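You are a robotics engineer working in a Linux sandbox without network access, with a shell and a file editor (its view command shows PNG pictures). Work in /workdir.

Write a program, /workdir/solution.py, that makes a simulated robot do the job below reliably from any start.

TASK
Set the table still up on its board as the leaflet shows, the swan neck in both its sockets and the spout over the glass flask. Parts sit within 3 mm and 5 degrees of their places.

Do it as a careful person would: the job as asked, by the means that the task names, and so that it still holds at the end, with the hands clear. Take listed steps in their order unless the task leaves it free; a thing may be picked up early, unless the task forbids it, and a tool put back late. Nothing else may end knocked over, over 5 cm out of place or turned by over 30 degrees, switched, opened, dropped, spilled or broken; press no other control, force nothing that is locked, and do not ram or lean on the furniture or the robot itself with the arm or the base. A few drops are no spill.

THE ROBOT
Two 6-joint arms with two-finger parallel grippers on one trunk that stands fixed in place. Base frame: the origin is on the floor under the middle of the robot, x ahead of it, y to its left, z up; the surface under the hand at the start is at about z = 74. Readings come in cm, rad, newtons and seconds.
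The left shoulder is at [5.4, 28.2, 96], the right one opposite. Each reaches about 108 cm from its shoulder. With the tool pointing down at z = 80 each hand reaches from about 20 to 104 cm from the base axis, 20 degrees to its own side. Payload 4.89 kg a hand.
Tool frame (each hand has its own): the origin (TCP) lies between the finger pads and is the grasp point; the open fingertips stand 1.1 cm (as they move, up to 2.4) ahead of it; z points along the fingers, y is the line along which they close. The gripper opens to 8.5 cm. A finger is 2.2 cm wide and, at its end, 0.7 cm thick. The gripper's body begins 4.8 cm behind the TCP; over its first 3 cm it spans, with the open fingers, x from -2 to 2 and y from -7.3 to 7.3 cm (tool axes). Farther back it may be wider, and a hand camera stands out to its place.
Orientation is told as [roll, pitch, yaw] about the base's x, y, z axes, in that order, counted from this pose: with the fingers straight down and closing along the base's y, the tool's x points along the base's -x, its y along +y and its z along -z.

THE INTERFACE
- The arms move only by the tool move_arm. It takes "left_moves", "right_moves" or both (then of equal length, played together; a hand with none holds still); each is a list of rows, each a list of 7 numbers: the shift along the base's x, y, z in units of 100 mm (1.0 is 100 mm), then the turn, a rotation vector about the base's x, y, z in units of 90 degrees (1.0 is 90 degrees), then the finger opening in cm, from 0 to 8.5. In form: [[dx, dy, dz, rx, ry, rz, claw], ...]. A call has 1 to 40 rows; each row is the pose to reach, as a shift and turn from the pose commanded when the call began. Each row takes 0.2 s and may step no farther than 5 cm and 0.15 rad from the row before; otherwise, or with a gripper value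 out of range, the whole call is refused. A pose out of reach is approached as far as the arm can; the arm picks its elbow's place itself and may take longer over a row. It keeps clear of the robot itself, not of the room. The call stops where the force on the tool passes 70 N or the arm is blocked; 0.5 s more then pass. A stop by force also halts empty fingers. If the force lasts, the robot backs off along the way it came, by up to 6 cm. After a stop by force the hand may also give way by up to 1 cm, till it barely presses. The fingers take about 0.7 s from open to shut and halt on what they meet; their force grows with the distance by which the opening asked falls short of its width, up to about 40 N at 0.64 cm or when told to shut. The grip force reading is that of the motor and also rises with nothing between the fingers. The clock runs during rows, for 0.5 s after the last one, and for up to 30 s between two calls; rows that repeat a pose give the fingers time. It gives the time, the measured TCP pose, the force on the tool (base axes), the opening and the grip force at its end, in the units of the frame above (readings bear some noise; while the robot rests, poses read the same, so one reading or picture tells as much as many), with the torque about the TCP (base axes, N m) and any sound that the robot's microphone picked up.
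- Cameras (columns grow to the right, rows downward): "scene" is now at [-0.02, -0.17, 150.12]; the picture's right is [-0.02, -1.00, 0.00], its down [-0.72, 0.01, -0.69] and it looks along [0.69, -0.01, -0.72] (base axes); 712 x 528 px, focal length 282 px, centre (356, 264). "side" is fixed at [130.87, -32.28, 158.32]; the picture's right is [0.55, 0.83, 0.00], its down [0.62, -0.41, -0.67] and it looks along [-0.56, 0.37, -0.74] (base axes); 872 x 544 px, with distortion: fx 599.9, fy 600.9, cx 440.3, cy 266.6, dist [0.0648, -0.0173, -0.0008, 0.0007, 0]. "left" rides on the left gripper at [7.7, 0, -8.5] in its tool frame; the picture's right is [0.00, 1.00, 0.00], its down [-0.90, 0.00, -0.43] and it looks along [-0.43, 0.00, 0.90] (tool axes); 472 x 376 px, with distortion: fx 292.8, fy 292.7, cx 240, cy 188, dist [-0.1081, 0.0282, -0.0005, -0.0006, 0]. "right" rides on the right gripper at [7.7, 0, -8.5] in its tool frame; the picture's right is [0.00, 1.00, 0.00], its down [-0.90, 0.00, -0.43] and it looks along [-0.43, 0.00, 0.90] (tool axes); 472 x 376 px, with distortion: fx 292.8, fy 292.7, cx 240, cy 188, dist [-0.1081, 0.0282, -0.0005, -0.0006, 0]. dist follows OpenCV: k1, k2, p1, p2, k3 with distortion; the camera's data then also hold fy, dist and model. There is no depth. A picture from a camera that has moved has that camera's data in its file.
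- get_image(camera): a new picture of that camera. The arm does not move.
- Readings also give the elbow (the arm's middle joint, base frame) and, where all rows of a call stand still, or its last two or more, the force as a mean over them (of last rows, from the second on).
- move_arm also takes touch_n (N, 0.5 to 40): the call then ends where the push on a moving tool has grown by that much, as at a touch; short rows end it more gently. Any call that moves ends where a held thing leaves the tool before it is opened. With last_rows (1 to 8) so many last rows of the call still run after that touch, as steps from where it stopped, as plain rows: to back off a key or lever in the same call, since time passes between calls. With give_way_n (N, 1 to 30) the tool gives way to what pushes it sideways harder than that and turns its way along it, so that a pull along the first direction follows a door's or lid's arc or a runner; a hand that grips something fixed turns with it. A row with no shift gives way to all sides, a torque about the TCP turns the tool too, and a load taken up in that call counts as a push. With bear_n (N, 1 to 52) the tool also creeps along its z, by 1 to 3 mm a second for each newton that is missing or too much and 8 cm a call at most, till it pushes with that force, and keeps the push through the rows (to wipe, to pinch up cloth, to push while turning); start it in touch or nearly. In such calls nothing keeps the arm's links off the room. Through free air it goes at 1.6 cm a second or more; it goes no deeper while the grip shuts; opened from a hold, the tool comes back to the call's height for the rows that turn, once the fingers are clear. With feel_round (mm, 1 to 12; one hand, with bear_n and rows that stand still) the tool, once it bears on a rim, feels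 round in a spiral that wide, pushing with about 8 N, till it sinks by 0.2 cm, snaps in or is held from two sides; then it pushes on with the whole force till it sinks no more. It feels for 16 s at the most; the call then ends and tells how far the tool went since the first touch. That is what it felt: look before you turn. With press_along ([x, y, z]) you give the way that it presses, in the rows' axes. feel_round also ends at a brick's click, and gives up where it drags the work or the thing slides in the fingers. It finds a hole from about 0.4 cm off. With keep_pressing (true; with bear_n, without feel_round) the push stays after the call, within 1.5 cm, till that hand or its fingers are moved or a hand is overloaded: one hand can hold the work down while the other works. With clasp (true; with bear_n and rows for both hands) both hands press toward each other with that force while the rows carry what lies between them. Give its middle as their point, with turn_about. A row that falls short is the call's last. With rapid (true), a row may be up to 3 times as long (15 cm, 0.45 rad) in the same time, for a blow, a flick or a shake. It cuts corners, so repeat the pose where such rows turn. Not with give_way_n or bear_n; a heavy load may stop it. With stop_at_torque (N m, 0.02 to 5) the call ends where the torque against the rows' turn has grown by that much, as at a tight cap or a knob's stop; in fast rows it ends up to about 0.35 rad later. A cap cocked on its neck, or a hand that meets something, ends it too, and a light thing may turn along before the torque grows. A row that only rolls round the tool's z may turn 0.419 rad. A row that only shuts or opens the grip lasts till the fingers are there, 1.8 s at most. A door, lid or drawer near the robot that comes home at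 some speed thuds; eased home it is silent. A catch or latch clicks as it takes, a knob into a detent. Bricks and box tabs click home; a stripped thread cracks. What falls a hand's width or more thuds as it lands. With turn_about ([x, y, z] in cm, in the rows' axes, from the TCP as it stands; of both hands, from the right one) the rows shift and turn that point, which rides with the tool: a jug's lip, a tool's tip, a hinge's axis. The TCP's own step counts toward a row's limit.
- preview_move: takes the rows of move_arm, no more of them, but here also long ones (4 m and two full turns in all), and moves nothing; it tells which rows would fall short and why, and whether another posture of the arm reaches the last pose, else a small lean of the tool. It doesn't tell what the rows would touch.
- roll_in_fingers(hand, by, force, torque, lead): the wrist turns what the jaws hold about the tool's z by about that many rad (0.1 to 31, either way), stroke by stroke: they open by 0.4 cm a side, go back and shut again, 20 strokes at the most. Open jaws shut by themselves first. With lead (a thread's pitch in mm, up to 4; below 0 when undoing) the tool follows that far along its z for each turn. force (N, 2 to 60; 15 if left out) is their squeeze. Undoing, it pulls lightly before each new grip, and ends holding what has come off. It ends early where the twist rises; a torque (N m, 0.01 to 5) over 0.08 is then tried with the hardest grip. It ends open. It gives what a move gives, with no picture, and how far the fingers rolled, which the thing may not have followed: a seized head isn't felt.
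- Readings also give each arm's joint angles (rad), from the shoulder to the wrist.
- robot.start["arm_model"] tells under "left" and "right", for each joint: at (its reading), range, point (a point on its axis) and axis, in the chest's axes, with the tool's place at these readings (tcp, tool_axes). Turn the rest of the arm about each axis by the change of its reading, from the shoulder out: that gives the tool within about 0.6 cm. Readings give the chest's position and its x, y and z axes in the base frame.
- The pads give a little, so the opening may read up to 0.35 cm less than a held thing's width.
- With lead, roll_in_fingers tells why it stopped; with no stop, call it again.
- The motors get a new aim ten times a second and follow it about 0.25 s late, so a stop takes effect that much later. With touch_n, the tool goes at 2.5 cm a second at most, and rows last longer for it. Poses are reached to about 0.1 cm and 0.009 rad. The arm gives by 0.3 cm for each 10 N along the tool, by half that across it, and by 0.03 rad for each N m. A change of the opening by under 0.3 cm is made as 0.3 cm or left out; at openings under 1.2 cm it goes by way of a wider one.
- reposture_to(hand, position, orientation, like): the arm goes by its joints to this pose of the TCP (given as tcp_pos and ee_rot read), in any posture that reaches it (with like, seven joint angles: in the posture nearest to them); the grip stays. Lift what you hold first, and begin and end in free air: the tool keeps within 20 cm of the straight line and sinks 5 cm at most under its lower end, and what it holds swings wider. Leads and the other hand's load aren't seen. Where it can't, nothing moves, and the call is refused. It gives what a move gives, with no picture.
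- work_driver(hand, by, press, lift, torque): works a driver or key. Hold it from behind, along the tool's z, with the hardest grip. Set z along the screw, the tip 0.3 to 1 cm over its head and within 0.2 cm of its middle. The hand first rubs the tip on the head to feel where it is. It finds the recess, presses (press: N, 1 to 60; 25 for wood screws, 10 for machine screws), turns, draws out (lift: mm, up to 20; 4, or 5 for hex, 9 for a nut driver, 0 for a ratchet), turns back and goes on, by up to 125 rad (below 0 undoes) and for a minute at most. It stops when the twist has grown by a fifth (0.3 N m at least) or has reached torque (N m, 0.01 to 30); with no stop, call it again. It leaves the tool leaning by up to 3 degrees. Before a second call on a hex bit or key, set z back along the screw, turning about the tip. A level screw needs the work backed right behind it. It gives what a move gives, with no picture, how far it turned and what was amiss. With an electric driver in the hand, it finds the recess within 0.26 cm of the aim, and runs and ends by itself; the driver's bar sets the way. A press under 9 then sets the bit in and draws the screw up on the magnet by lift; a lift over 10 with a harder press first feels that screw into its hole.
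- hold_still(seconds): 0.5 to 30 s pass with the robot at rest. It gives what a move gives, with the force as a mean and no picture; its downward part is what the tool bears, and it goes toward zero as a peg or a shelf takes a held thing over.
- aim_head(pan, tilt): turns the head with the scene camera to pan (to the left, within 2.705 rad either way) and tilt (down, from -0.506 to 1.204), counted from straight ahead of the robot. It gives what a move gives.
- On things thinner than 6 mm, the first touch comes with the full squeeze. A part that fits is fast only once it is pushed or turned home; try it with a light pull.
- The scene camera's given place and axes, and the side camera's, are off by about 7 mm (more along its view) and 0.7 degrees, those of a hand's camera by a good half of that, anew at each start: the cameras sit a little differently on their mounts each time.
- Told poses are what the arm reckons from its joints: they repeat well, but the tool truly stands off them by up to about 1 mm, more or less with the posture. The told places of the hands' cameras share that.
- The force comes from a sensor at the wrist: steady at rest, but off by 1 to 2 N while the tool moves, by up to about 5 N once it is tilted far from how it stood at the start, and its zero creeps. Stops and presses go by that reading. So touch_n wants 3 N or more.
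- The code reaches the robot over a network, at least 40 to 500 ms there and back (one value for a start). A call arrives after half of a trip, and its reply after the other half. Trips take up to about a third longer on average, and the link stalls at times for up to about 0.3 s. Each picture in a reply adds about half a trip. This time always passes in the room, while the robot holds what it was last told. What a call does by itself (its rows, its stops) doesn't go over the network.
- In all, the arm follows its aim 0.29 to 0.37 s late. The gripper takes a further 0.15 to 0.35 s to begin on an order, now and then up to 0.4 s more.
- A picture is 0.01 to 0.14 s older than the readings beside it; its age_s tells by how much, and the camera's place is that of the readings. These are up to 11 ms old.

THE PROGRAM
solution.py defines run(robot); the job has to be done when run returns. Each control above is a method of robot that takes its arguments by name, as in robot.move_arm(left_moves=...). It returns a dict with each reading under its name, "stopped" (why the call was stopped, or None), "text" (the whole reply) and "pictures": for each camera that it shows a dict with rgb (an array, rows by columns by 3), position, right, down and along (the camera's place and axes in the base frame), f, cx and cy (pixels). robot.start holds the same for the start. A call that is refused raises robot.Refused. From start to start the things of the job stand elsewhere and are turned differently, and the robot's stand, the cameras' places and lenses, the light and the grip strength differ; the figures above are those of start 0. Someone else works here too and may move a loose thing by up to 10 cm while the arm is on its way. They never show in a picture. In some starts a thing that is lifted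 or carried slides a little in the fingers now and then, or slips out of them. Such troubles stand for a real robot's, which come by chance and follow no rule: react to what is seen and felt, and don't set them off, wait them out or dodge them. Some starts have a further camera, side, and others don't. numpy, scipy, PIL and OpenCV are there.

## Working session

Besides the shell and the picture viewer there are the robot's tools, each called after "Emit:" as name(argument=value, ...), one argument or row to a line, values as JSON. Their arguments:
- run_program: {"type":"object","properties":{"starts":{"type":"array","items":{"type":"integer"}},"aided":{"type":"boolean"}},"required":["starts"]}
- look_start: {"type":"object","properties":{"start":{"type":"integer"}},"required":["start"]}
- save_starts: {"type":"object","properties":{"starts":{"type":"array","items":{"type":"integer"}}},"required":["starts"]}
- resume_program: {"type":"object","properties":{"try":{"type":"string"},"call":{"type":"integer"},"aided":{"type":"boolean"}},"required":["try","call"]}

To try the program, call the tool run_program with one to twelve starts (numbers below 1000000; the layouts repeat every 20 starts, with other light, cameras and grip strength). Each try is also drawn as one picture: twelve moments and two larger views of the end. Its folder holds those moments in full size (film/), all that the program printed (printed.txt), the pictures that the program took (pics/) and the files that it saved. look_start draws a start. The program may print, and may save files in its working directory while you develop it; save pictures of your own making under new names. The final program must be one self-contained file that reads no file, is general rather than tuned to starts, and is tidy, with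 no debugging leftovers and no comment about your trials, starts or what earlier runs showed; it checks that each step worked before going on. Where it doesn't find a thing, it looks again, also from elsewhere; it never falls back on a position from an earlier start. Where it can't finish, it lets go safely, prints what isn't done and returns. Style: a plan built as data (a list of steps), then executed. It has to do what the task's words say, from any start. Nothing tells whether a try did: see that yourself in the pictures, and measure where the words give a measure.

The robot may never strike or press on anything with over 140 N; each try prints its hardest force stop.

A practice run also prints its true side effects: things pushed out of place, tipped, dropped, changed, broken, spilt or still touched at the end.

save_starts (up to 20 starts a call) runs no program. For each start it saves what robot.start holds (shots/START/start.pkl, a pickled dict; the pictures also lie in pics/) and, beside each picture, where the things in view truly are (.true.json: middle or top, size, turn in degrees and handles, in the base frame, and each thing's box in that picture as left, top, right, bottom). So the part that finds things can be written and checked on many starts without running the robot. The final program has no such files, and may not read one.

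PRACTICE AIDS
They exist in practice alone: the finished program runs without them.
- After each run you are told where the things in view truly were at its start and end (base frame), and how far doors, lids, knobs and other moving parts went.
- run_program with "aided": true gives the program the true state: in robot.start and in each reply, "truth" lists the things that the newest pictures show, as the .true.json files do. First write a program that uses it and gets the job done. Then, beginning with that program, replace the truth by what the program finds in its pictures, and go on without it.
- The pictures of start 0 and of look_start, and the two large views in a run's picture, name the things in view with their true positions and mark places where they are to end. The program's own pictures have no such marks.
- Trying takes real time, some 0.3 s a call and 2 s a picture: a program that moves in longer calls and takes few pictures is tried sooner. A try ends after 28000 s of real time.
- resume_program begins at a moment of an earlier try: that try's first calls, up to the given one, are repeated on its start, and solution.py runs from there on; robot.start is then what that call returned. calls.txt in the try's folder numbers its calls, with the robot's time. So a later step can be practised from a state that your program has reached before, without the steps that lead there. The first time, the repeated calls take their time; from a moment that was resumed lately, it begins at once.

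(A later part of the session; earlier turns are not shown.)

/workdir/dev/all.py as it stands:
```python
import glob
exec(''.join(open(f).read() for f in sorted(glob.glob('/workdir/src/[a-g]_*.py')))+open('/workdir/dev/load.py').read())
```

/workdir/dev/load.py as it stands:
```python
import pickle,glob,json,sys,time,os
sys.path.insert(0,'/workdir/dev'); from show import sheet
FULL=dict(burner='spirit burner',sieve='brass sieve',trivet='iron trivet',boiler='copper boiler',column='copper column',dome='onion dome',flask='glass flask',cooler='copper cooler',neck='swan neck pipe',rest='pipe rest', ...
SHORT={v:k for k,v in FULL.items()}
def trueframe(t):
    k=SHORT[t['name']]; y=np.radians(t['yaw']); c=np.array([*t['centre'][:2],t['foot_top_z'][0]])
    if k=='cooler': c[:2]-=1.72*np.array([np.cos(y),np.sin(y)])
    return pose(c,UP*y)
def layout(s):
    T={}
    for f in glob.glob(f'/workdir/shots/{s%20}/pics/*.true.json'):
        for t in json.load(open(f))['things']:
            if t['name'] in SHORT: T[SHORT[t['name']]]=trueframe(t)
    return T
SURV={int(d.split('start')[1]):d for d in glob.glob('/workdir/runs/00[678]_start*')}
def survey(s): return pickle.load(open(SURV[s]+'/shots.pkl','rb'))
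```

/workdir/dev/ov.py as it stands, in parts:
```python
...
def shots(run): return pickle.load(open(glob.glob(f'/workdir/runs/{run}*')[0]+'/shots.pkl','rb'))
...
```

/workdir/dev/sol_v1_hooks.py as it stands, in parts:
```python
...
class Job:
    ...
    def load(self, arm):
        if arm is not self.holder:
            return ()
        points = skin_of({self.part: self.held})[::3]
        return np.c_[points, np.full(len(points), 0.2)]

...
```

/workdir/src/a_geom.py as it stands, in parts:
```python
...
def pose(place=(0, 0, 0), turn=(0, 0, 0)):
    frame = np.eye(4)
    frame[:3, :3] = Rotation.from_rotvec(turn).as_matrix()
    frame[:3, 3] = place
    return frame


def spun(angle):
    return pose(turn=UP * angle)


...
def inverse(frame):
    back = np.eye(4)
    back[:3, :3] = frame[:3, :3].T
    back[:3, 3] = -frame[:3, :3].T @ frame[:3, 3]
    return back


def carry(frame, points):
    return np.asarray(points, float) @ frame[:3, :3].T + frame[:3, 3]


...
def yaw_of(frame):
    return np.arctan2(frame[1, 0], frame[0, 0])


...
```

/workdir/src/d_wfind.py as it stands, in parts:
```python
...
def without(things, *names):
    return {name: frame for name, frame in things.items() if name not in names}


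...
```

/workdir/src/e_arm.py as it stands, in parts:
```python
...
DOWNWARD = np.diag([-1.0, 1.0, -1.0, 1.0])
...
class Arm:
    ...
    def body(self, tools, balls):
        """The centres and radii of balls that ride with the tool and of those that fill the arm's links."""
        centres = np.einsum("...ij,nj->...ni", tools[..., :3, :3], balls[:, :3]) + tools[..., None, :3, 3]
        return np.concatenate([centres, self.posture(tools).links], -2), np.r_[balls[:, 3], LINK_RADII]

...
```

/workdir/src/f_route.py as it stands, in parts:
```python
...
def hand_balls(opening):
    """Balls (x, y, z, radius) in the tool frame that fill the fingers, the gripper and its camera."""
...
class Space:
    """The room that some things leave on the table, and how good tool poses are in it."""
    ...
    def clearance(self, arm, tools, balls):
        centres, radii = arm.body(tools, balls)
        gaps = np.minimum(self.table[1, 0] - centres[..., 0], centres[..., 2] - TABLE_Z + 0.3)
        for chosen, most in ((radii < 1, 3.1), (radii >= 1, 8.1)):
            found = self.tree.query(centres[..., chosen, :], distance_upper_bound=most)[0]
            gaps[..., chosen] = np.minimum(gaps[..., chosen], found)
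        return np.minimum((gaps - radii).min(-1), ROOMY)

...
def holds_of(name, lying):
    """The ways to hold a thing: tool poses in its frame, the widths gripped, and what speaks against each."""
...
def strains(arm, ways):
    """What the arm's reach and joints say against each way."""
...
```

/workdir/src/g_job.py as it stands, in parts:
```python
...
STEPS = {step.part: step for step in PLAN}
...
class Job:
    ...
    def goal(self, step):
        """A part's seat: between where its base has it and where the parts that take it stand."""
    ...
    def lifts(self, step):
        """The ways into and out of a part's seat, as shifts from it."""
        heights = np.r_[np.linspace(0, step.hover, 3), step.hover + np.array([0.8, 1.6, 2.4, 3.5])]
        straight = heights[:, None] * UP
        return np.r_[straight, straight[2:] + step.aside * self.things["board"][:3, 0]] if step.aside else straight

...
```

```bash
cd /workdir; cat src/e_arm.py; cat src/c_things.py
```

```text
# ---------------------------------------------------------------- arms

DOWNWARD = np.diag([-1.0, 1.0, -1.0, 1.0])
MOST_ROWS = 40
HAND_EYE = (7.7, 0, -8.5)
LINK_RADII = np.array([5.0, 5.0, 5.5, 5.0, 5.0, 5.5, 6.0, 8.0])
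Posture = namedtuple("Posture", "stretch slack roll outward links")


class Trouble(Exception):
    """Something did not go as planned."""


def tool_pose(place, yaw=0.0, tilt=0.0):
    """The tool pointing down, tilted ahead (away from its camera) and then turned."""
    return pose(place, UP * yaw) @ pose(turn=(0, -tilt, 0)) @ DOWNWARD


def line(start, end, step=3.5, turn=0.11, spin=0.0, eased=True):
    """Poses on the way from start to end; spin tells which way round the vertical to go."""
    rest = turn_between(start, spun(-spin) @ end)
    shift = end[:3, 3] - start[:3, 3]
    size = max(np.linalg.norm(shift) / step, (abs(spin) + np.linalg.norm(rest)) / turn)
    rows = max(1, int(np.ceil(size)))
    speeds = np.r_[0.3, 0.65, np.ones(rows - 1), 0.65, 0.3] if eased and rows > 1 else np.ones(rows)
    way = []
    for share in np.cumsum(speeds) / speeds.sum():
        tool = spun(share * spin) @ pose(turn=share * rest) @ start
        tool[:3, 3] = start[:3, 3] + share * shift
        way.append(tool)
    return way


class Arm:
    """One arm: what it can reach, what it last read, and the calls that move it."""

    def __init__(self, robot, hand):
        self.robot, self.hand, self.reading = robot, hand, robot.start
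        model = robot.start["arm_model"][hand]
        point, axis = np.array(model["point"]), np.array(model["axis"])
        self.foot = point[0] + robot.start["chest position"]
        self.side = np.sign(point[0, 1])
        self.offset = (point[5] - point[0]) @ axis[1]
        self.upper, self.fore = (np.linalg.norm(np.cross(point[b] - point[a], axis[1])) for a, b in ((1, 3), (3, 4)))
        self.wrist = abs((point[6] - point[5]) @ axis[5])
        self.flange = abs((point[5] - model["tcp"]) @ axis[6])
        self.limits = np.array(model["range"])[[1, 3, 4, 6]]
        self.aim, self.claw, self.gripped = self.tool, 8.5, None

    @property
    def tool(self):
        turn = Rotation.from_euler("xyz", self.reading[f"{self.hand}_ee_rot"]).as_rotvec()
        return pose(self.reading[f"{self.hand}_tcp_pos"], turn) @ DOWNWARD

    @property
    def across(self):
        """The turn about the vertical that lays the y axis along the line in which the fingers close."""
        return spun(np.arctan2(self.tool[1, 1], self.tool[0, 1]) - np.pi / 2)

    @property
    def opening(self):
        return self.reading[f"{self.hand}_grip_width"]

    @property
    def berth(self):
        return tool_pose((38, 62 * self.side, 112))

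    @property
    def parked(self):
        return gap_xy(self.aim, self.berth) < 3

    @property
    def lost_hold(self):
        return self.gripped is not None and (self.opening < self.gripped - 0.6
                                             or "left the tool" in (self.reading["stopped"] or ""))

    def posture(self, tools):
        """For tool poses: cm left to full stretch, rad left to a joint's limit, and where the links lie."""
        ahead, along = -tools[..., :3, 0], tools[..., :3, 2]
        hub = tools[..., :3, 3] - self.flange * along - self.foot
        span = np.maximum(np.hypot(hub[..., 0], hub[..., 1]), abs(self.offset) + 1)
        heading = np.arctan2(hub[..., 1], hub[..., 0]) - np.arcsin(self.offset / span)
        outward = np.stack([np.cos(heading), np.sin(heading), 0 * heading], -1)
        normal = np.cross(UP, outward)
        crank = unit(np.cross(along, normal))
        knuckle = hub - self.wrist * crank
        far, high = (knuckle * outward).sum(-1), knuckle[..., 2]
        length = np.hypot(far, high)
        cosine = (length ** 2 - self.upper ** 2 - self.fore ** 2) / (2 * self.upper * self.fore)
        bend = np.arccos(np.clip(cosine, -1, 1))
        lift = np.arctan2(far, high) - np.arctan2(self.fore * np.sin(bend), self.upper + self.fore * np.cos(bend))
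        pitch = lift + bend + np.arctan2(crank[..., 2], (crank * outward).sum(-1))
        roll = np.arctan2((np.cross(ahead, crank) * along).sum(-1), (ahead * crank).sum(-1))
        joints = np.stack([lift, bend, pitch, roll], -1)
        slack = np.minimum(joints - self.limits[:, 0], self.limits[:, 1] - joints).min(-1)
        slack = np.minimum(slack, 0.8 - np.abs((along * normal).sum(-1)))
        elbow = self.upper * (np.sin(lift)[..., None] * outward + np.cos(lift)[..., None] * UP)
        forearm_end = knuckle - self.offset * normal
        links = [knuckle, (knuckle + forearm_end) / 2] + [forearm_end + share * (elbow - forearm_end)
                                                          for share in (0, 0.2, 0.4, 0.6, 0.8, 1)]
        return Posture(self.upper + self.fore - length, slack, roll, outward, np.stack(links, -2) + self.foot)

    def body(self, tools, balls):
        """The centres and radii of balls that ride with the tool and of those that fill the arm's links."""
        centres = np.einsum("...ij,nj->...ni", tools[..., :3, :3], balls[:, :3]) + tools[..., None, :3, 3]
        return np.concatenate([centres, self.posture(tools).links], -2), np.r_[balls[:, 3], LINK_RADII]

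    def drawn_in(self, tools, spare=0.9):
        """The same poses, those out of reach drawn toward the shoulder."""
        tools = np.array(tools)
        for _ in range(4):
            posture = self.posture(tools)
            tools[..., :3, 3] -= posture.outward * np.maximum(spare - posture.stretch, 0)[..., None]
        return tools

    def spin_between(self, start, end):
        """The turn about the vertical from start to end that the last joint can follow."""
        posture = self.posture(np.array([start, end]))
        headings = np.arctan2(posture.outward[:, 1], posture.outward[:, 0])
        rough = np.diff(posture.roll + headings)[0]
        twist = Rotation.from_rotvec(turn_between(start, end)).as_quat()
        return rough + wrapped(2 * np.arctan2(twist[2], twist[3]) - rough)

    def follow(self, way, claw=None, **options):
        """Plays the poses. Tells whether the tool got to the last one without a stop."""
        self.claw = self.claw if claw is None else float(np.clip(claw, 0, 8.5))
        for first in range(0, len(way), MOST_ROWS):
            batch = way[first:first + MOST_ROWS]
            rows = [[*((tool[:3, 3] - self.aim[:3, 3]) / 10).tolist(),
                     *(turn_between(self.aim, tool) / (np.pi / 2)).tolist(), self.claw] for tool in batch]
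            self.reading = self.robot.move_arm(**{f"{self.hand}_moves": rows}, **options)
            arrived = (not self.reading["stopped"] and np.linalg.norm((self.tool - batch[-1])[:3, 3]) < 0.6
                       and np.linalg.norm(turn_between(batch[-1], self.tool)) < 0.04)
            self.aim = between(batch[-1], self.tool, 0.3 if arrived and "bear_n" not in options else 1)
            if self.lost_hold:
                raise Trouble("it slipped out of the fingers")
            if not arrived:
                return False
        return True

    def go(self, tool, claw=None, step=3.5, **options):
        return self.follow(line(self.aim, tool, step, spin=self.spin_between(self.aim, tool)), claw, **options)

    def path(self, start, end, step):
        """The straight way between two poses, as far as it is within reach."""
        return self.drawn_in(line(start, end, step, spin=self.spin_between(start, end)))

    def arc_to(self, tool):
        """The way through free air to a pose, or as near to it as the arm reaches."""
        return self.drawn_in(line(self.aim, tool, 4.5, 0.13, self.spin_between(self.aim, tool)), 2)

    def swing(self, tool, claw=None):
        self.follow(self.arc_to(tool), claw)

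    def rise_to(self, height, step=2.0):
        if height > self.aim[2, 3] + 0.3:
            self.follow(self.drawn_in(line(self.aim, raised(self.aim, height - self.aim[2, 3]), step)))

    def rest(self):
        self.reading = self.robot.hold_still(seconds=0.5)

    def set_claw(self, opening):
        self.follow([self.aim], opening)
        self.rest()


# ---------------------------------------------------------------- the things of the job

LEGS = [(4.5 * np.cos(a), 4.5 * np.sin(a), 0) for a in np.radians([90, 210, 330])]
NECK_ENDS = ((-6.5, 0, 4.7), (6.5, 0, 0))
NECK_RUN = ((-6.49, 0, 9.25), (6.49, 0, 5.13))
NECK_LINE = spline(bent([NECK_ENDS[0], *NECK_RUN, NECK_ENDS[1]], 1.56), 2)[0][::5]
NECK_ON_REST, BOARD_TOP = 1.4, 1.56


def burner_shape():
    return Shape().faceted(METAL, (0, 0), (2.21, 0), (2.21, 1.87), (1.5, 2.46), (0.61, 2.55), (0.61, 2.98),
                           (0.37, 2.98), (0.37, 3.4), (0, 3.4))


def legs_shape():
    shape = Shape()
    for leg in LEGS:
        shape.faceted(IRON, (0, 0), (0.26, 0), (0.26, 3.48), at=leg)
    return shape


def trivet_shape():
    return legs_shape().faceted(IRON, (4.01, 3.48), (4.96, 3.48), (4.96, 4.41), (4.01, 4.29), (4.01, 3.48))


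def boiler_shape():
    return Shape().lathe(
        METAL, [(0, 0), (3.3, 0)],
        [(3.3, 0), (4.33, 0.5), (4.72, 1.1), (5.01, 2), (4.95, 2.9), (4.65, 3.7), (4.11, 4.5), (2.91, 5.48)],
        [(2.91, 5.48), (2.91, 7)], [(2.91, 7), (2.63, 7)], [(2.63, 7), (2.63, 5.4)],
        [(2.63, 5.4), (2.16, 5.4), (2.26, 5), (4.5, 2.5), (3, 0.3), (0, 0.3)])


def sieve_shape():
    return Shape().lathe(METAL, [(0, 0), (2.4, 0), (2.5, 0.18), (2.4, 0.37), (0.23, 0.37)],
                         [(0.23, 0.37), (0.23, 1.8)], [(0.23, 1.8), (0.66, 2.19)], [(0.66, 2.19), (0.66, 3.29)],
                         [(0.66, 3.29), (0, 3.5)])


def column_shape():
    return Shape().faceted(METAL, (2.2, 0), (2.43, 0), (2.43, 1.08), (2.9, 1.08), (2.9, 5), (2.58, 5),
                           (2.58, 1.35), (2.2, 1.35), (2.2, 0))


def dome_shape():
    shape = Shape().lathe(
        METAL, [(0, 0), (2.46, 0)], [(2.46, 0), (2.46, 1)],
        [(2.46, 1), (2.91, 1.2), (3.38, 1.8), (3.43, 2.4), (3.09, 3), (2.57, 3.6), (1.09, 4.26), (0, 4.26)])
    return shape.faceted(METAL, (1.14, 4.26), (1.09, 4.26), (1.11, 5.77), (0.77, 5.78), (0.61, 5.56), (0.61, 4.2))


def flask_shape():
    shape = Shape().faceted(GLASS, (0, 0), (1.95, 0), (1.99, 2.32), (1.18, 4.09))
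    return shape.faceted(UNSEEN, (1.18, 4.09), (1.21, 4.09), (1.21, 4.69), (1.18, 4.69), (1.18, 4.1))


def spout_shape():
    return Shape().tube(METAL, 0.36, bent([(2.8, 0, 1.49), (5.94, 0, 1.27), (5.94, 0, 0.4)], 0.3))


def cooler_shape():
    shape = spout_shape().faceted(METAL, (0, 0), (2.87, 0), (2.87, 7.7), (2.53, 7.7), (2.53, 0.3), (0, 0.3))
    return shape.faceted(METAL, (1.05, 6.5), (1.05, 8.94), (0.77, 8.94), (0.61, 8.71), (0.61, 6.5))


def neck_shape():
    high, low = (np.add(end, 1.5 * UP) for end in NECK_ENDS)
    shape = Shape().tube(METAL, 0.49, bent([high, *NECK_RUN, low], 1.56))
    for end in NECK_ENDS:
        shape.faceted(METAL, (0, 0), (0.45, 0), (0.45, 1.2), (0.9, 1.2), (0.9, 1.44), (0.49, 1.75), (0, 1.75), at=end)
    return shape


def rest_shape():
    shape = Shape().block(WOOD, (-8.7, -2.8, 0), (8.7, 2.8, 1.03))
    for x, top in ((-6.5, 7.2), (6.5, 2.46)):
        shape.faceted(WOOD, (0, 1.03), (1.36, 1.03), (1.36, top), (0, top), at=(x, 0, 0))
    return shape


def board_shape():
    shape = Shape().block(WOOD, (-14.5, -6.5, 0), (14.5, 6.5, 1.56))
    shape.hoop(METAL, 2.41, 0.18, (-8, 0, 1.82)).hoop(METAL, 2.23, 0.18, (11, 0, 1.82))
    for leg in LEGS:
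        shape.lathe(METAL, [(0.34, 1.56), (0.8, 1.56)], [(0.8, 1.56), (0.8, 2.35)],
                    [(0.8, 2.35), (0.54, 2.35), (0.34, 2.15), (0.34, 1.57)], at=np.add(leg, (-8, 0, 0)))
    shape.faceted(WOOD, (0, 1.56), (2.61, 1.56), (2.61, 2.25), (1.44, 3.04), (1.44, 6.3), (3.28, 7.1), (3.28, 7.75),
                  (0, 7.75), at=(5, 0, 0))
    shape.faceted(METAL, (3.28, 7.75), (3.28, 8.18), (2.95, 8.18), (2.95, 7.75), (2.92, 7.75), at=(5, 0, 0))
    for side in (-1, 1):
        tine = [(8.7, side * 0.68, 7.3), (8.7, side * 0.68, 9.45), (8.7, side * 1.03, 10.2)]
        shape.tube(METAL, 0.13, bent(tine, 0.2), (1, 0, 0))
    return shape


def leaflet_shape():
    """The sheet leans back from its foot line, with bare table before it and its stand behind it."""
    foot, slope = np.array([0, -9.65, 0]), np.array([0, 0.454, 0.891])
    across, up = np.linspace(-21, 21, 43)[:, None, None] * [1, 0, 0], np.linspace(0, 29.7, 31)[:, None]
    shape = Shape()
    shape.patch(foot + across + up * slope, np.cross([1, 0, 0], slope), PAPER)
    for side in (-1, 1):
        shape.crease(foot + [21 * side, 0, 0] + up * slope, slope, (side, 0, 0), PAPER)
        shape.crease(foot + across[:, 0] + up[-1] * slope * (side > 0), (1, 0, 0), side * slope, PAPER)
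    shape.patch(foot + across - up[1:11] * [0, 0.4, 0], UP, TABLE)
    for share in np.linspace(0.1, 0.8, 8):
        shape.patch(foot + 0.75 * across + up * slope * (1 - share) + [0, 19.3 * share, 0], UP, UNSEEN)
    return shape


# A grip closes along the y axis of its frame, on that frame's origin, with the fingertips `depth` beyond it.
Grip = namedtuple("Grip", "frame width depth cost")
# `fold` is how often a thing looks the same in a full turn (0: it is round). `lying` are its grips once it has toppled.
Kind = namedtuple("Kind", "build fold grips lying", defaults=((), ()))


def trivet_grips(depth, step):
    return [Grip(spun(azimuth) @ pose((0, 4.5, 3.95)) @ spun(flip), 1.0, depth, 1.7 - depth)
            for azimuth in np.radians(range(0, 120, step)) for flip in (0, np.pi)]


def flask_grips():
    return [Grip(pose((x, 0, 1.45)), 3.9, 0.9, abs(x)) for x in (0, -0.4, 0.4)] + [Grip(pose(UP * 4.4), 2.4, 0.5, 3)]


def cooler_grips(height, depth):
    """Those that let the hand's camera see the spout come first."""
    return [Grip(spun(azimuth) @ pose(UP * height), 5.7, depth, np.interp(np.cos(azimuth), (-0.1, 0.6), (0, 2)))
            for azimuth in np.radians(range(0, 360, 15))]


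def neck_grips():
    high, low = np.array(NECK_RUN)
    return [Grip(pose(high + share * (low - high)) @ spun(flip), 1.0, 1.5, 4 * abs(share - 0.47))
            for share in (0.47, 0.35, 0.6) for flip in (0, np.pi)]


def fallen_neck_grips():
    """By a leg it can be set upright; by its run it can only be laid elsewhere."""
    (high, low), quarters = np.array(NECK_RUN), (np.pi / 2, -np.pi / 2)
    slope = (0, np.arctan2((high - low)[2], (low - high)[0]), 0)
    legs = [Grip(pose(np.add(end, UP * 2.8)) @ spun(turn), 1.0, depth, 0.6 - depth)
            for end in NECK_ENDS for turn in quarters for depth in (0.5, 0.1, -0.2)]
    return legs + [Grip(pose(high + share * (low - high), slope) @ pose(turn=(side, 0, 0)) @ spun(flip), 1.0, 0.25, 1)
                   for share in (0.3, 0.5, 0.7) for side in quarters for flip in (0, np.pi)]


def centred(height, width, depth):
    return [Grip(pose(UP * height), width, depth, 0)]


KINDS = {
    "board": Kind(board_shape, 1),
    "leaflet": Kind(leaflet_shape, 1),
    "rest": Kind(rest_shape, 1),
    "spout": Kind(spout_shape, 1),
    "legs": Kind(legs_shape, 3),
    "burner": Kind(burner_shape, 0, centred(1.45, 4.4, 0.85), centred(1.3, 4.4, 0.8)),
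    "trivet": Kind(trivet_shape, 3, trivet_grips(1.7, 15), trivet_grips(1.7, 30) + trivet_grips(-0.3, 30)),
    "boiler": Kind(boiler_shape, 0, centred(6.5, 5.8, 0.8), centred(6.4, 5.8, 0.8)),
    "sieve": Kind(sieve_shape, 0, centred(2.75, 1.3, 1.3), centred(2.75, 1.3, 0.6)),
    "column": Kind(column_shape, 0, centred(3.6, 5.8, 1.5), centred(2.9, 5.8, 1.2)),
    "dome": Kind(dome_shape, 0, centred(5.3, 2.2, 0.85), centred(2.3, 6.85, 1.0)),
    "flask": Kind(flask_shape, 0, flask_grips(), centred(1.5, 3.9, 0.8)),
    "cooler": Kind(cooler_shape, 1, cooler_grips(5.8, 1.6), cooler_grips(4.6, 1.0)),
    "neck": Kind(neck_shape, 1, neck_grips(), fallen_neck_grips()),
}
SHAPES = {name: kind.build().done() for name, kind in KINDS.items()}
# The small pieces that alone tell how an otherwise round part is turned.
MARKS = {"cooler": "spout", "trivet": "legs"}
```

```bash
cd /workdir; cat /tmp/t33.py; cat dev/mk.sh; cat dev/hooks.py; ls shots; cat src/a_geom.py
```

```text
import sys; sys.argv.append('x'); exec(open('/tmp/t28.py').read().replace("print({n","({n"))
class R: pass
r=R(); r.start=pickle.load(open(glob.glob('shots/7/start.pkl')[0],'rb')); job=Job(r)
S=shots('032_start27'); p=S[-1]; T=job.things=dict(p['things']); n='flask'; st=STEPS[n]; sp=Space(without(T,n),p['table']); print(p['table'].round(1),{k:v[:3,3].round(1).tolist() for k,v in T.items() if k in('board','leaflet','rest','dome')})
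H,W,C=holds_of(n,False); goal=job.goal(st); print(goal[:3,3],r.start['chest position'])
ways=np.stack([pose(l)@lookalikes(n,goal)@H[:,None] for l in job.lifts(st)],2)
for a in job.arms:
  for h in range(len(H)):
    s=strains(a,ways[h]); ok=np.isfinite(s)
    if not ok.any(): continue
    g=np.min([sp.clearance(a,ways[h,ok],hand_balls(o)) for o in (W[h],W[h]+1.1)],(0,2)); k=g.argmax(); t=ways[h,ok][k]
    if g[k]<-.9: continue
    c,rad=a.body(t,hand_balls(W[h]+1.1)); d=np.minimum(sp.tree.query(c)[0],p['table'][1,0]-c[...,0])-rad; i,j=np.unravel_index(d.argmin(),d.shape)
    print(a.hand[0],'w',W[h],'c%.1f'%C[h],'tilt %.0f'%np.degrees(np.arcsin(-t[0,2,0])),'yaw %.0f'%np.degrees(yaw_of(t[0]@DOWNWARD)),'n',ok.sum(),'strain %.1f'%s[ok][k],'gap %.2f'%g[k],'at lift',i,np.round(carry(inverse(t[i]),c[i,j]),1),rad[j],np.round(carry(inverse(T['board']),c[i,j]),1))
cd /workdir; cat src/[a-g]_*.py "$@" > solution.py; python -c "import solution" ; rm -f log.txt


# ---- dev hooks
import pickle as _pk, sys as _sys, time as _time, traceback as _tb
_FULL=dict(burner='spirit burner',sieve='brass sieve',trivet='iron trivet',boiler='copper boiler',column='copper column',dome='onion dome',flask='glass flask',cooler='copper cooler',neck='swan neck pipe',rest='pipe rest',board='still board',leaflet='leaflet')
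_LOG=[];_T={};_J=[];_OUT=open('log.txt','w')
def _p(*a): print(*a,file=_OUT,flush=True)
def _r(a,n=2): return np.round(a,n).tolist()
def _stack(): return '/'.join(f.name for f in _tb.extract_stack() if f.name in Job.__dict__ and f.name not in('look','do','work','advance'))
def tool_of(o,h): return pose(o[h+'_tcp_pos'],Rotation.from_euler('xyz',o[h+'_ee_rot']).as_rotvec())@DOWNWARD
def _true(o,tool):
    t=[t for t in o.get('truth') or [] if len(_J)>1 and t['name']==_FULL.get(_J[1])]
    if not t: return ''
    t=t[0]; return 'TRUE %s y%d t%d z%s'%(t['centre'],t['yaw'],t['tilt'],t['foot_top_z'][0])+(' inhand %s'%_r(carry(inverse(tool),t['centre']),1) if tool is not None and _J[0].load is not None else '')
def _err(k,f):
    t=_T.get(_FULL[k])
    if not t: return ''
    y=np.radians(t['yaw']); c=np.array([*t['centre'][:2],t['foot_top_z'][0]])
    if k=='cooler': c[:2]-=1.72*np.array([np.cos(y),np.sin(y)])
    fold=KINDS[k].fold
    return '%s err %s %s'%(k,_r(f[:3,3]-c),'%.1f'%np.degrees(wrapped(yaw_of(f)-y,2*np.pi/fold)) if fold else '')
class _Robot:
    def __init__(s,r): s.r=r; s.start=r.start; s.Refused=r.Refused; s.n=0; s.t=0
    def __getattr__(s,k):
        def f(**kw):
            o=getattr(s.r,k)(**kw); s.n+=1; j=_J[0]; s.t=o.get('time',s.t)
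            if k=='get_image':
                h=kw['camera']; p=dict(o['pictures'][h]); a=[a for a in j.arms if a.hand==h]
                for t in o.get('truth') or []: _T[t['name']]=t
                p.update(tag=_stack(),cam=h,truth=o.get('truth'),tool=a[0].tool if a else None,w=a[0].opening if a else 8.5,call=s.n,part=_J[1] if len(_J)>1 else None,
                  things=dict(j.things),held=j.load.held if j.load else None,mount=j.cameras[h].mount,paint=j.cameras[h].paint,certainty=j.cameras[h].certainty,table=j.table); _LOG.append(p)
                _p(s.n,'  look',len(_LOG)-1,p['tag'],_true(o,a[0].tool if a else None))
            else:
                h=[q[:-6] for q in kw if q.endswith('_moves')]; h=h[0] if h else s.__dict__.get('h','left'); s.h=h
                _p(s.n,' ',k[:4],h[0],len(kw.get(h+'_moves',[])),_stack(),'t',o['time'],o[h+'_tcp_pos'],'F',o[h+'_wrist_force'],'M',o[h+'_torque'],'w',o[h+'_grip_width'],o[h+'_grip_force'],(o['stopped'] or '').replace('the force on the tool changed by as much as was asked; the commanded pose now lies on the row','touch')[:160],_true(o,tool_of(o,h)) if j.load is not None else '',*[f'{q}={o[q]}' for q in o if 'sound' in q or 'hear' in q])
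                for t in o.get('truth') or []: _T[t['name']]=t
                for l in o['text'].split('\n'):
                    if any(w in l for w in('sound','thud','heard','click','microphone')) and 'truth' not in l: _p('     TEXT',l[:300])
            return o
        return f
def _wrap(name,after):
    old=getattr(Job,name)
    def new(self,*a,**k):
        if name=='do': _J[1:]=[a[0].part]; _p('==',a[0].part)
        try: o=old(self,*a,**k)
        except Exception as e:
            if not hasattr(e,'told'): e.told=1; _p('   TROUBLE',e if isinstance(e,Trouble) else _tb.format_exc())
            raise
        after(self,o,*a); return o
    setattr(Job,name,new)
_init=Job.__init__
def _i(self,r): _J[:]=[self]; _init(self,r)
Job.__init__=_i
_SUM=[]
def _lower(j,o,tool): a=j.load.arm; h=(a.tool-tool)[2,3]; _p('   lower high %.2f'%h,'xy',_r((a.tool-tool)[:2,3]),'turn',_r(turn_between(tool,a.tool),3)); _SUM.append('%s%.2f'%(j.load.name[:3],h))
_wrap('lower',_lower)
_wrap('do',lambda *a:None); _wrap('work',lambda *a:None); _wrap('unload',lambda *a:None)
_wrap('review',lambda j,o:_p('   NOTE review',[(k[:3],)+tuple(_r(np.array(match([View(p,j.cameras[p['cam']],p['tool'],p['w']) for p in _LOG[-3:]],j.things,k)[1::4]))) for k in PARTS]))
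_wrap('approach',lambda j,o,step:_p('   move',o[0].arm.hand,'cost %.1f'%o[0].cost,'tilt %.0f'%np.degrees(np.arcsin(-o[0].take[2,0])),'w',o[0].width,o[1]))
_wrap('refind',lambda j,o,name,view,*a:_p('   refind 0',_err(name,j.things[name]),_r(match([view],j.things,name)[1:])))
_wrap('line_up',lambda j,o,step:_p('   line_up',_err(step.part,j.load.frame),*[_err(k,j.things[k]) for k in step.on]))
_wrap('watch',lambda j,o:j.load.name=='neck' and _p('   NOTE watch',len(o),_r(carry(j.load.frame,SHAPES['neck'].middle)-_T[_FULL['neck']]['centre']),'y%.1f'%np.degrees(wrapped(yaw_of(j.load.frame)-np.radians(_T[_FULL['neck']]['yaw']))),'t%.1f'%np.degrees(lean_of(j.load.frame)),_T[_FULL['neck']]['tilt']))
_wrap('search',lambda j,o,name:(_p('   NOTE search',_err(name,j.things[name]),'lean %.0f'%np.degrees(lean_of(j.things[name])),name in j.done),_EV.append('search '+name[:3]+('=done' if name in j.done else ''))))
_EV=[]
_fs=Load.follow
def _fs2(self,view):
    h=self.held; o=_fs(self,view)
    if h is not self.held: _p('   NOTE slid',_r((self.held-h)[:3,3]),_r(np.degrees(turn_between(h,self.held)),1)); _EV.append('slid '+self.name[:3])
    return o
Load.follow=_fs2
def _final(r):
    for t in r.r.get_image(camera='scene').get('truth') or []: _T[t['name']]=t
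    if 'still board' not in _T: return
    b=_T['still board']; B=pose([*b['centre'][:2],74],UP*np.radians(b['yaw'])); out=[]
    for st in PLAN:
        t=_T.get(_FULL[st.part]); y=np.radians(t['yaw']); c=np.array([*t['centre'][:2],t['foot_top_z'][0]])
        if st.part=='cooler': c[:2]-=1.72*np.array([np.cos(y),np.sin(y)])
        d=carry(inverse(B),c)-st.seat; fold=KINDS[st.part].fold
        a=np.degrees(wrapped(y-yaw_of(B),2*np.pi/fold)) if fold else 0
        out.append('%s %.2f'%(st.part[:3],np.linalg.norm(d))+(' y%.0f'%a if abs(a)>1.5 else '')+(' t%d'%t['tilt'] if t['tilt'] else '')); _p('FINAL',st.part,_r(d),a,t['tilt'])
    print('final',', '.join(out))
_run=run
def run(robot):
    r=_Robot(robot)
    try: _run(r)
    except Trouble: pass
    finally:
        _pk.dump(_LOG,open('shots.pkl','wb')); _p(' '.join(_SUM)); print('highs',*[q for q in _SUM if abs(float(q[3:]))>.2],'|',', '.join(_EV)); _final(r)
0
1
10
11
12
13
14
15
16
17
18
19
2
3
4
5
6
7
8
9
"""Sets the table still up on its board.

The things are known by their shapes. They are found in pictures from the head and the hands, and measured by laying
their edges on those in the pictures. PLAN lists the parts with their seats; Job works through it, checks each step,
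and looks anew for whatever has been moved or has slipped.
"""
import itertools
from collections import Counter, namedtuple
from contextlib import suppress
from functools import cached_property, lru_cache

import cv2
import numpy as np
from scipy import ndimage
from scipy.interpolate import PchipInterpolator
from scipy.linalg import block_diag
from scipy.spatial import ConvexHull, cKDTree
from scipy.spatial.transform import Rotation

# Lengths are in cm, angles in rad. A pose is a 4 x 4 matrix.

TABLE_Z = 74.0
UP = np.array([0.0, 0.0, 1.0])
HANDS = ("left", "right")


def pose(place=(0, 0, 0), turn=(0, 0, 0)):
    frame = np.eye(4)
    frame[:3, :3] = Rotation.from_rotvec(turn).as_matrix()
    frame[:3, 3] = place
    return frame


def spun(angle):
    return pose(turn=UP * angle)


def raised(frame, height):
    return pose(UP * height) @ frame


def inverse(frame):
    back = np.eye(4)
    back[:3, :3] = frame[:3, :3].T
    back[:3, 3] = -frame[:3, :3].T @ frame[:3, 3]
    return back


def carry(frame, points):
    return np.asarray(points, float) @ frame[:3, :3].T + frame[:3, 3]


def unit(vectors):
    return vectors / np.maximum(np.linalg.norm(vectors, axis=-1, keepdims=True), 1e-9)


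def turn_between(first, second):
    return Rotation.from_matrix(second[:3, :3] @ first[:3, :3].T).as_rotvec()


def between(first, second, share):
    frame = pose(turn=share * turn_between(first, second)) @ first
    frame[:3, 3] = first[:3, 3] + share * (second - first)[:3, 3]
    return frame


def yaw_of(frame):
    return np.arctan2(frame[1, 0], frame[0, 0])


def lean_of(frame):
    return np.arccos(np.clip(frame[2, 2], -1, 1))


def set_upright(frame, height):
    return pose((*frame[:2, 3], height), UP * yaw_of(frame))


def wrapped(angle, period=2 * np.pi):
    return (angle + period / 2) % period - period / 2


def gap_xy(first, second):
    return np.linalg.norm(first[:2, 3] - second[:2, 3])
```

```bash
cd /workdir; cat /tmp/t28.py; echo ------; time python /tmp/t33.py; grep -n "def lookalikes" -A12 src/*.py; grep -n "def skin_of" -A12 src/*.py; grep -n "def finger_bars" -B3 -A32 src/*.py; ls shots/7 shots/7/pics
```

```text
import sys; A=sys.argv; __name__='x'
exec(open('/workdir/dev/ov.py').read())
print({n:[round(np.degrees(lean_of(s))) for s in stances_of(n)] for n in PARTS})
def cases():
    for run in sorted(glob.glob('runs/02[3-9]_*')+glob.glob('runs/03*_*')):
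        try: S=pickle.load(open(run+'/shots.pkl','rb'))
        except Exception: continue
        seen=set()
        for i,p in enumerate(S[:-2]):
            n=p['part']
            if n not in (None,'neck') and all(q['tag']=='search/look_round' for q in S[i:i+3]) and S[i-1]['tag']!='search/look_round':
                t=[t for q in S[i:i+3] for t in q['truth'] or [] if SHORT.get(t['name'])==n]
                if t and t[0]['centre'][2]<80 and t[0]['foot_top_z'][0]<74.5 and (t[0]['tilt'],*np.round(t[0]['centre'])) not in seen:
                    seen.add((t[0]['tilt'],*np.round(t[0]['centre']))); yield run[5:],i,n,S[i:i+3],t[0]
if not A[1:]:
  for run,i,n,P,t in cases():
    if t['tilt']==0: continue
    V=[view_of(p) for p in P]; T=without(P[0]['things'],n); c=np.array(t['centre'])
    d=lambda f:'none' if f is None else '%.1f t%.0f e%.2f s%.2f'%(np.linalg.norm((carry(f,SHAPES[n].middle)-c)[:2]),np.degrees(lean_of(f)),match(V,{**T,n:f},n).edges,match(V,{**T,n:f},n).score)
    u=identify(Chart(V,c[:2]-27,c[:2]+33),T,[n],.45).get(n); t0=time.time()
    f=identify_fallen(Chart(V,c[:2]-27,c[:2]+33,on_wood=True),T,n).get(n)
    print(run[:3]+run[9:],i,n[:3],'t%d'%t['tilt'],'|',d(u),'|',d(f),'%.0fs'%(time.time()-t0),flush=True)
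------
[[ 51.5 -54.5]
 [114.   74.5]] {'board': [88.7, 4.6, 74.1], 'leaflet': [109.4, 40.7, 74.0], 'rest': [87.2, -21.9, 74.0], 'dome': [81.1, 1.9, 89.8]}
[99.04437026  8.32776699 75.8945189 ] [-0.01, 0.01, 96.02]
l w 3.9 c0.5 tilt 21 yaw -10 n 2 strain 2.2 gap -0.81 at lift 0 [ 0.  -1.3 -6.9] 2.1 [ 8.   0.2 11.1]
l w 3.9 c0.9 tilt 27 yaw -55 n 5 strain 1.7 gap -0.53 at lift 8 [ 0.9 -3.2 -2.5] 0.55 [8.1 1.2 8. ]
l w 3.9 c1.4 tilt 34 yaw 5 n 7 strain 0.3 gap -0.48 at lift 1 [ 1.1 -2.7 -4. ] 0.55 [ 7.  -1.7  7.7]
l w 3.9 c2.0 tilt 41 yaw -10 n 7 strain 0.1 gap -0.51 at lift 1 [ 0.4 -2.7 -4. ] 0.55 [ 6.8 -0.7  7.8]
l w 3.9 c1.6 tilt -32 yaw 140 n 5 strain 0.7 gap -0.50 at lift 0 [-0.3  3.2 -2.5] 0.55 [7.3 0.  6.6]
l w 3.9 c0.9 tilt 21 yaw -10 n 3 strain 1.7 gap -0.74 at lift 0 [ 0.  -1.3 -6.9] 2.1 [ 7.7  0.4 11.1]
l w 3.9 c1.3 tilt 27 yaw -55 n 6 strain 1.4 gap -0.48 at lift 1 [ 0.8 -3.2 -2.5] 0.55 [7.3 1.6 6.8]
l w 3.9 c1.8 tilt 34 yaw -70 n 7 strain 2.1 gap -0.45 at lift 7 [ 0.  -5.1 -3.2] 0.55 [6.6 2.5 8. ]
l w 3.9 c2.4 tilt 41 yaw -70 n 7 strain 1.2 gap -0.49 at lift 7 [ 0.  -5.1 -3.2] 0.55 [6.6 2.9 7.7]
l w 3.9 c2.0 tilt -32 yaw 125 n 5 strain 1.2 gap -0.52 at lift 8 [ 0.4  2.7 -4. ] 0.55 [8.7 1.  9.7]
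l w 3.9 c1.3 tilt 27 yaw -55 n 5 strain 2.1 gap -0.53 at lift 0 [-0.  -1.3 -6.9] 2.1 [ 9.   2.5 10.8]
l w 3.9 c1.8 tilt 34 yaw -40 n 6 strain 0.3 gap -0.51 at lift 0 [-0.3 -3.2 -2.5] 0.55 [ 7.7 -0.6  6.9]
l w 3.9 c2.4 tilt 41 yaw -55 n 7 strain 0.5 gap -0.50 at lift 2 [-0.3 -2.9 -3.2] 0.55 [7.7 1.1 8. ]
l w 3.9 c1.2 tilt -22 yaw 140 n 3 strain 2.1 gap -0.73 at lift 0 [ 0.   1.3 -6.9] 2.1 [ 8.3  2.1 11. ]
l w 3.9 c2.0 tilt -32 yaw 140 n 5 strain 0.7 gap -0.49 at lift 0 [-0.3  3.2 -2.5] 0.55 [7.1 0.4 6.6]
l w 2.4 c3.5 tilt 21 yaw -25 n 2 strain 2.2 gap -0.41 at lift 0 [-0.3 -2.5 -2.3] 0.55 [ 8.6 -1.1 10.3]
l w 2.4 c3.9 tilt 27 yaw 5 n 5 strain 1.0 gap -0.24 at lift 3 [ 0.8 -2.1 -1.2] 0.39999999999999997 [ 8.8 -1.6 10.3]
l w 2.4 c4.4 tilt 34 yaw 20 n 7 strain 1.0 gap -0.33 at lift 0 [ 8.2  0.  -9.7] 2.8 [-1.9  0.  11.5]
l w 2.4 c5.0 tilt 41 yaw -25 n 7 strain 0.1 gap -0.37 at lift 0 [-0.3 -2.1 -0.7] 0.39999999999999997 [ 8.8 -0.8  8.7]
l w 2.4 c3.8 tilt -22 yaw 140 n 2 strain 2.8 gap -0.34 at lift 0 [ 0.3  2.1 -1.2] 0.39999999999999997 [ 8.9 -0.5  9.3]
l w 2.4 c4.6 tilt -32 yaw -160 n 5 strain 1.6 gap 0.07 at lift 0 [ -8.5  -5.3 -24.2] 5.0 [-9.6  5.3 24.1]
src/d_wfind.py:210:def lookalikes(name, frame):
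src/d_wfind.py-211-    """The poses in which a thing looks the same."""
src/d_wfind.py-212-    steps = KINDS[name].fold or 24
src/d_wfind.py-213-    return np.array([frame @ spun(2 * np.pi * step / steps) for step in range(steps)])
src/d_wfind.py-214-
src/d_wfind.py-215-
src/d_wfind.py-216-def skin_of(things, fine=False):
src/d_wfind.py-217-    skins = [carry(frame, SHAPES[name].points[SHAPES[name].fine if fine else SHAPES[name].sparse])
src/d_wfind.py-218-             for name, frame in things.items()]
src/d_wfind.py-219-    return np.concatenate([np.zeros((0, 3)), *skins])
src/d_wfind.py-220-
src/d_wfind.py-221-
src/d_wfind.py-222-def top_of(name, frame):
src/d_wfind.py:216:def skin_of(things, fine=False):
src/d_wfind.py-217-    skins = [carry(frame, SHAPES[name].points[SHAPES[name].fine if fine else SHAPES[name].sparse])
src/d_wfind.py-218-             for name, frame in things.items()]
src/d_wfind.py-219-    return np.concatenate([np.zeros((0, 3)), *skins])
src/d_wfind.py-220-
src/d_wfind.py-221-
src/d_wfind.py-222-def top_of(name, frame):
src/d_wfind.py-223-    return skin_of({name: frame})[:, 2].max()
src/d_wfind.py-224-
src/d_wfind.py-225-
src/d_wfind.py-226-def apart(name, first, second):
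src/d_wfind.py-227-    """How far any point of a thing lies apart in two poses."""
src/d_wfind.py-228-    return np.linalg.norm(skin_of({name: first}) - skin_of({name: second}), axis=1).max()
src/d_view.py-20-
src/d_view.py-21-
src/d_view.py-22-@lru_cache(maxsize=64)
src/d_view.py:23:def finger_bars(opening):
src/d_view.py-24-    """The fingers and their links as bars: each one's frame in the tool, its half sizes, its half width at its end."""
src/d_view.py-25-    tip, half = finger_tip(opening), opening / 2
src/d_view.py-26-    inner, outer = (half + 0.75, tip - 4.45), (half + 2.55, tip - 5.1)
src/d_view.py-27-    swing = np.arcsin((half - 0.6) / 5.7) - 0.58
src/d_view.py-28-    crank = (3.06 + 3.17 * np.cos(swing), -8.35 - 3.17 * np.sin(swing))
src/d_view.py-29-    links = [((half + 0.35, tip - 0.35), (half + 0.35, tip - 3.5), 0.35, 1.1, 1.1),
src/d_view.py-30-             ((half + 0.95, tip - 1.7), (half + 0.95, tip - 4.4), 0.35, 0.7, 0.7),
src/d_view.py-31-             (inner, outer, 0.4, 0.8, 0.8), (outer, crank, 0.5, 1.1, 1.3), (inner, (1.3, -7.75), 0.5, 1.3, 2.1)]
src/d_view.py-32-    bars = []
src/d_view.py-33-    for (start, end, thick, wide, flare), side in itertools.product(links, (-1, 1)):
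src/d_view.py-34-        (y, z), (run, rise) = np.add(start, end) / 2, np.subtract(end, start)
src/d_view.py-35-        frame = pose((0, side * y, z), (np.arctan2(rise, side * run), 0, 0))
src/d_view.py-36-        bars.append((frame, np.array([wide, np.hypot(run, rise) / 2 + 0.35, thick]), flare))
src/d_view.py-37-    return bars
src/d_view.py-38-
src/d_view.py-39-
src/d_view.py-40-class Camera:
src/d_view.py-41-    """What is known of a camera: its true pose in its told frame, and how the table's paint looks to it."""
src/d_view.py-42-
src/d_view.py-43-    def __init__(self):
src/d_view.py-44-        self.mount = np.eye(4)
src/d_view.py-45-        self.certainty = np.diag(np.repeat([0.45, 0.008], 3) ** -2.0)
src/d_view.py-46-        self.paint = None
src/d_view.py-47-
src/d_view.py-48-
src/d_view.py-49-class View:
src/d_view.py-50-    """One picture with its camera, and the hand that carries it, if any."""
src/d_view.py-51-
src/d_view.py-52-    def __init__(self, picture, camera, tool=None, opening=8.5):
src/d_view.py-53-        axes = np.stack([picture["right"], picture["down"], picture["along"]], 1)
src/d_view.py-54-        self.told = pose(picture["position"], Rotation.from_matrix(axes).as_rotvec())
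src/d_view.py-55-        self.camera, self.tool, self.opening = camera, tool, opening
shots/7:
pics
start.pkl

shots/7/pics:
000_left.json
000_left.png
000_left.true.json
000_right.json
000_right.png
000_right.true.json
000_scene.json
000_scene.png
000_scene.true.json
000_side.json
000_side.png
000_side.true.json
real	0m1.902s
user	0m2.131s
sys	0m0.173s
```

```bash
cd /workdir; cat > /tmp/t34.py <<'E'
import sys; sys.argv.append('x'); exec(open('/tmp/t28.py').read().replace("print({n","({n"))
class R: pass
r=R(); r.start=pickle.load(open(glob.glob('shots/7/start.pkl')[0],'rb')); job=Job(r)
S=shots('032_start27'); p=S[-1]; T=job.things=dict(p['things']); n='flask'; st=STEPS[n]; sp=Space(without(T,n),p['table'])
import __main__
TILTS=np.radians([27,34,41,48,55,62,68,-32,-40,-48])
holds_of.cache_clear()
H,W,C=holds_of(n,False); goal=job.goal(st)
L=np.array([goal@spun(a) for a in np.radians(range(0,360,5))])
ways=np.stack([pose(l)@L@H[:,None] for l in job.lifts(st)],2)
for a in job.arms:
  for h in range(len(H)):
    s=strains(a,ways[h]); ok=np.isfinite(s)
    if not ok.any(): continue
    g=np.min([sp.clearance(a,ways[h,ok],hand_balls(o)) for o in (W[h],W[h]+1.1)],(0,2)); k=g.argmax(); t=ways[h,ok][k]
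    if g[k]<-.2: continue
    c,rad=a.body(t,hand_balls(W[h]+1.1)); d=np.minimum(np.minimum(sp.tree.query(c)[0],p['table'][1,0]-c[...,0]),c[...,2]-73.7)-rad; i,j=np.unravel_index(d.argmin(),d.shape)
    print(a.hand[0],'w',W[h],'c%.1f'%C[h],'tilt %.0f'%np.degrees(np.arcsin(-t[0,2,0])),'yaw %.0f'%np.degrees(yaw_of(t[0]@DOWNWARD)),'n',ok.sum(),(g>0.1).sum(),'strain %.1f'%s[ok][k],'gap %.2f'%g[k],'at lift',i,np.round(carry(inverse(t[i]),c[i,j]),1),round(rad[j],2),np.round(carry(inverse(T['board']),c[i,j]),1))
E
python /tmp/t34.py; head -30 dev/ov.py
```

```text
l w 2.4 c3.9 tilt 27 yaw 15 n 15 0 strain 2.0 gap 0.07 at lift 3 [ 0.8 -2.1 -1.2] 0.4 [ 9.1 -1.9 10.3]
l w 2.4 c4.6 tilt -32 yaw -160 n 14 0 strain 1.6 gap 0.07 at lift 0 [ -8.5  -5.3 -24.2] 5.0 [-9.6  5.3 24.1]
l w 2.4 c5.5 tilt -40 yaw -170 n 17 0 strain 0.8 gap -0.18 at lift 4 [-0.8  2.1 -0.7] 0.4 [ 8.8 -1.8 10.3]
# overlay helper: python dev/ov.py RUN idx [idx..]  (draws true poses in green, believed in red)
exec(open('/workdir/dev/all.py').read())
def shots(run): return pickle.load(open(glob.glob(f'/workdir/runs/{run}*')[0]+'/shots.pkl','rb'))
def view_of(p):
    c=Camera(); c.mount=p['mount']; c.paint=p['paint']; c.certainty=p['certainty']
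    return View(p,c,p['tool'],p['w'])
def truth_of(p): return {SHORT[t['name']]:trueframe(t) for t in p['truth'] or [] if t['name'] in SHORT}
def believed(p):
    T=dict(p['things'])
    if p['held'] is not None: T[p['part']]=p['tool']@p['held']
    return T
def draw(v,sets,z=2,box=None,gam=.7):
    im=(255*(v.rgb[...,::-1]/255.)**gam).astype(np.uint8); im=cv2.resize(im,None,fx=z,fy=z,interpolation=cv2.INTER_CUBIC)
    for T,col in sets:
        for k in T:
            e=v.edges(k,T,1.5)
            if e is None: continue
            for q in v.project(e[0]): cv2.circle(im,tuple(np.round(((q+.5)*z-.5)*8).astype(int)),6,col,-1,cv2.LINE_AA,3)
    if box is not None: im=im[int(box[1]*z):int(box[3]*z),int(box[0]*z):int(box[2]*z)]
    return im[::-1,::-1] if v.tool is not None else im
if __name__=='__main__' and len(sys.argv)>2 and sys.argv[0].endswith('ov.py'):
    S=shots(sys.argv[1]); ims=[]
    for i in sys.argv[2:]:
        p=S[int(i.rstrip('tn'))]; v=view_of(p)
        ims.append(draw(v,[] if i.endswith('n') else [(truth_of(p),(0,255,0))] if i.endswith('t') else [(believed(p),(0,0,255))],1.7))
    sheet(ims,2,'/workdir/dev/a.png')
```

```bash
cd /workdir; cat dev/all.py | head -40; python - <<'E'
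import json,glob,re
d=json.load(open('shots/7/pics/000_scene.true.json')); print(str(d)[:900])
E
grep -l "search boa" runs/*/printed.txt | wc -l; ls -d runs/0[12]*_* runs/03*_* | wc -l; grep -h "NOTE search board" runs/*/log.txt | wc -l; ls runs/032_start27
```

```text
import glob
exec(''.join(open(f).read() for f in sorted(glob.glob('/workdir/src/[a-g]_*.py')))+open('/workdir/dev/load.py').read())
{'time_s': 0.0, 'things': [{'name': 'still board', 'centre': [88.7, 4.5, 79.1], 'size': [29.0, 13.0, 10.2], 'yaw': 20.0, 'tilt': 0, 'foot_top_z': [74.0, 84.2], 'box': [388, 255, 437, 316]}, {'name': 'spirit burner', 'centre': [66.1, 13.6, 75.7], 'size': [4.4, 4.4, 3.4], 'yaw': -117.0, 'tilt': 0, 'foot_top_z': [74.0, 77.4], 'box': [370, 317, 383, 331]}, {'name': 'iron trivet', 'centre': [70.5, 25.0, 76.2], 'size': [10.0, 10.0, 4.4], 'yaw': -21.0, 'tilt': 0, 'foot_top_z': [74.0, 78.4], 'box': [334, 293, 362, 320]}, {'name': 'copper boiler', 'centre': [71.4, 50.5, 77.5], 'size': [10.4, 10.4, 7.0], 'yaw': 123.0, 'tilt': 0, 'foot_top_z': [74.0, 81.0], 'box': [272, 278, 299, 304]}, {'name': 'brass sieve', 'centre': [57.5, 42.4, 75.7], 'size': [5.1, 5.1, 3.5], 'yaw': -132.0, 'tilt': 0, 'foot_top_z': [74.0, 77.5], 'box': [282, 320, 297, 333]}, {'name': 'copper column', 'centre': [91.4, 39.9, 76.
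1
100
1
calls.txt
film
film.png
log.txt
pics
printed.txt
shots.pkl
solution.py
```

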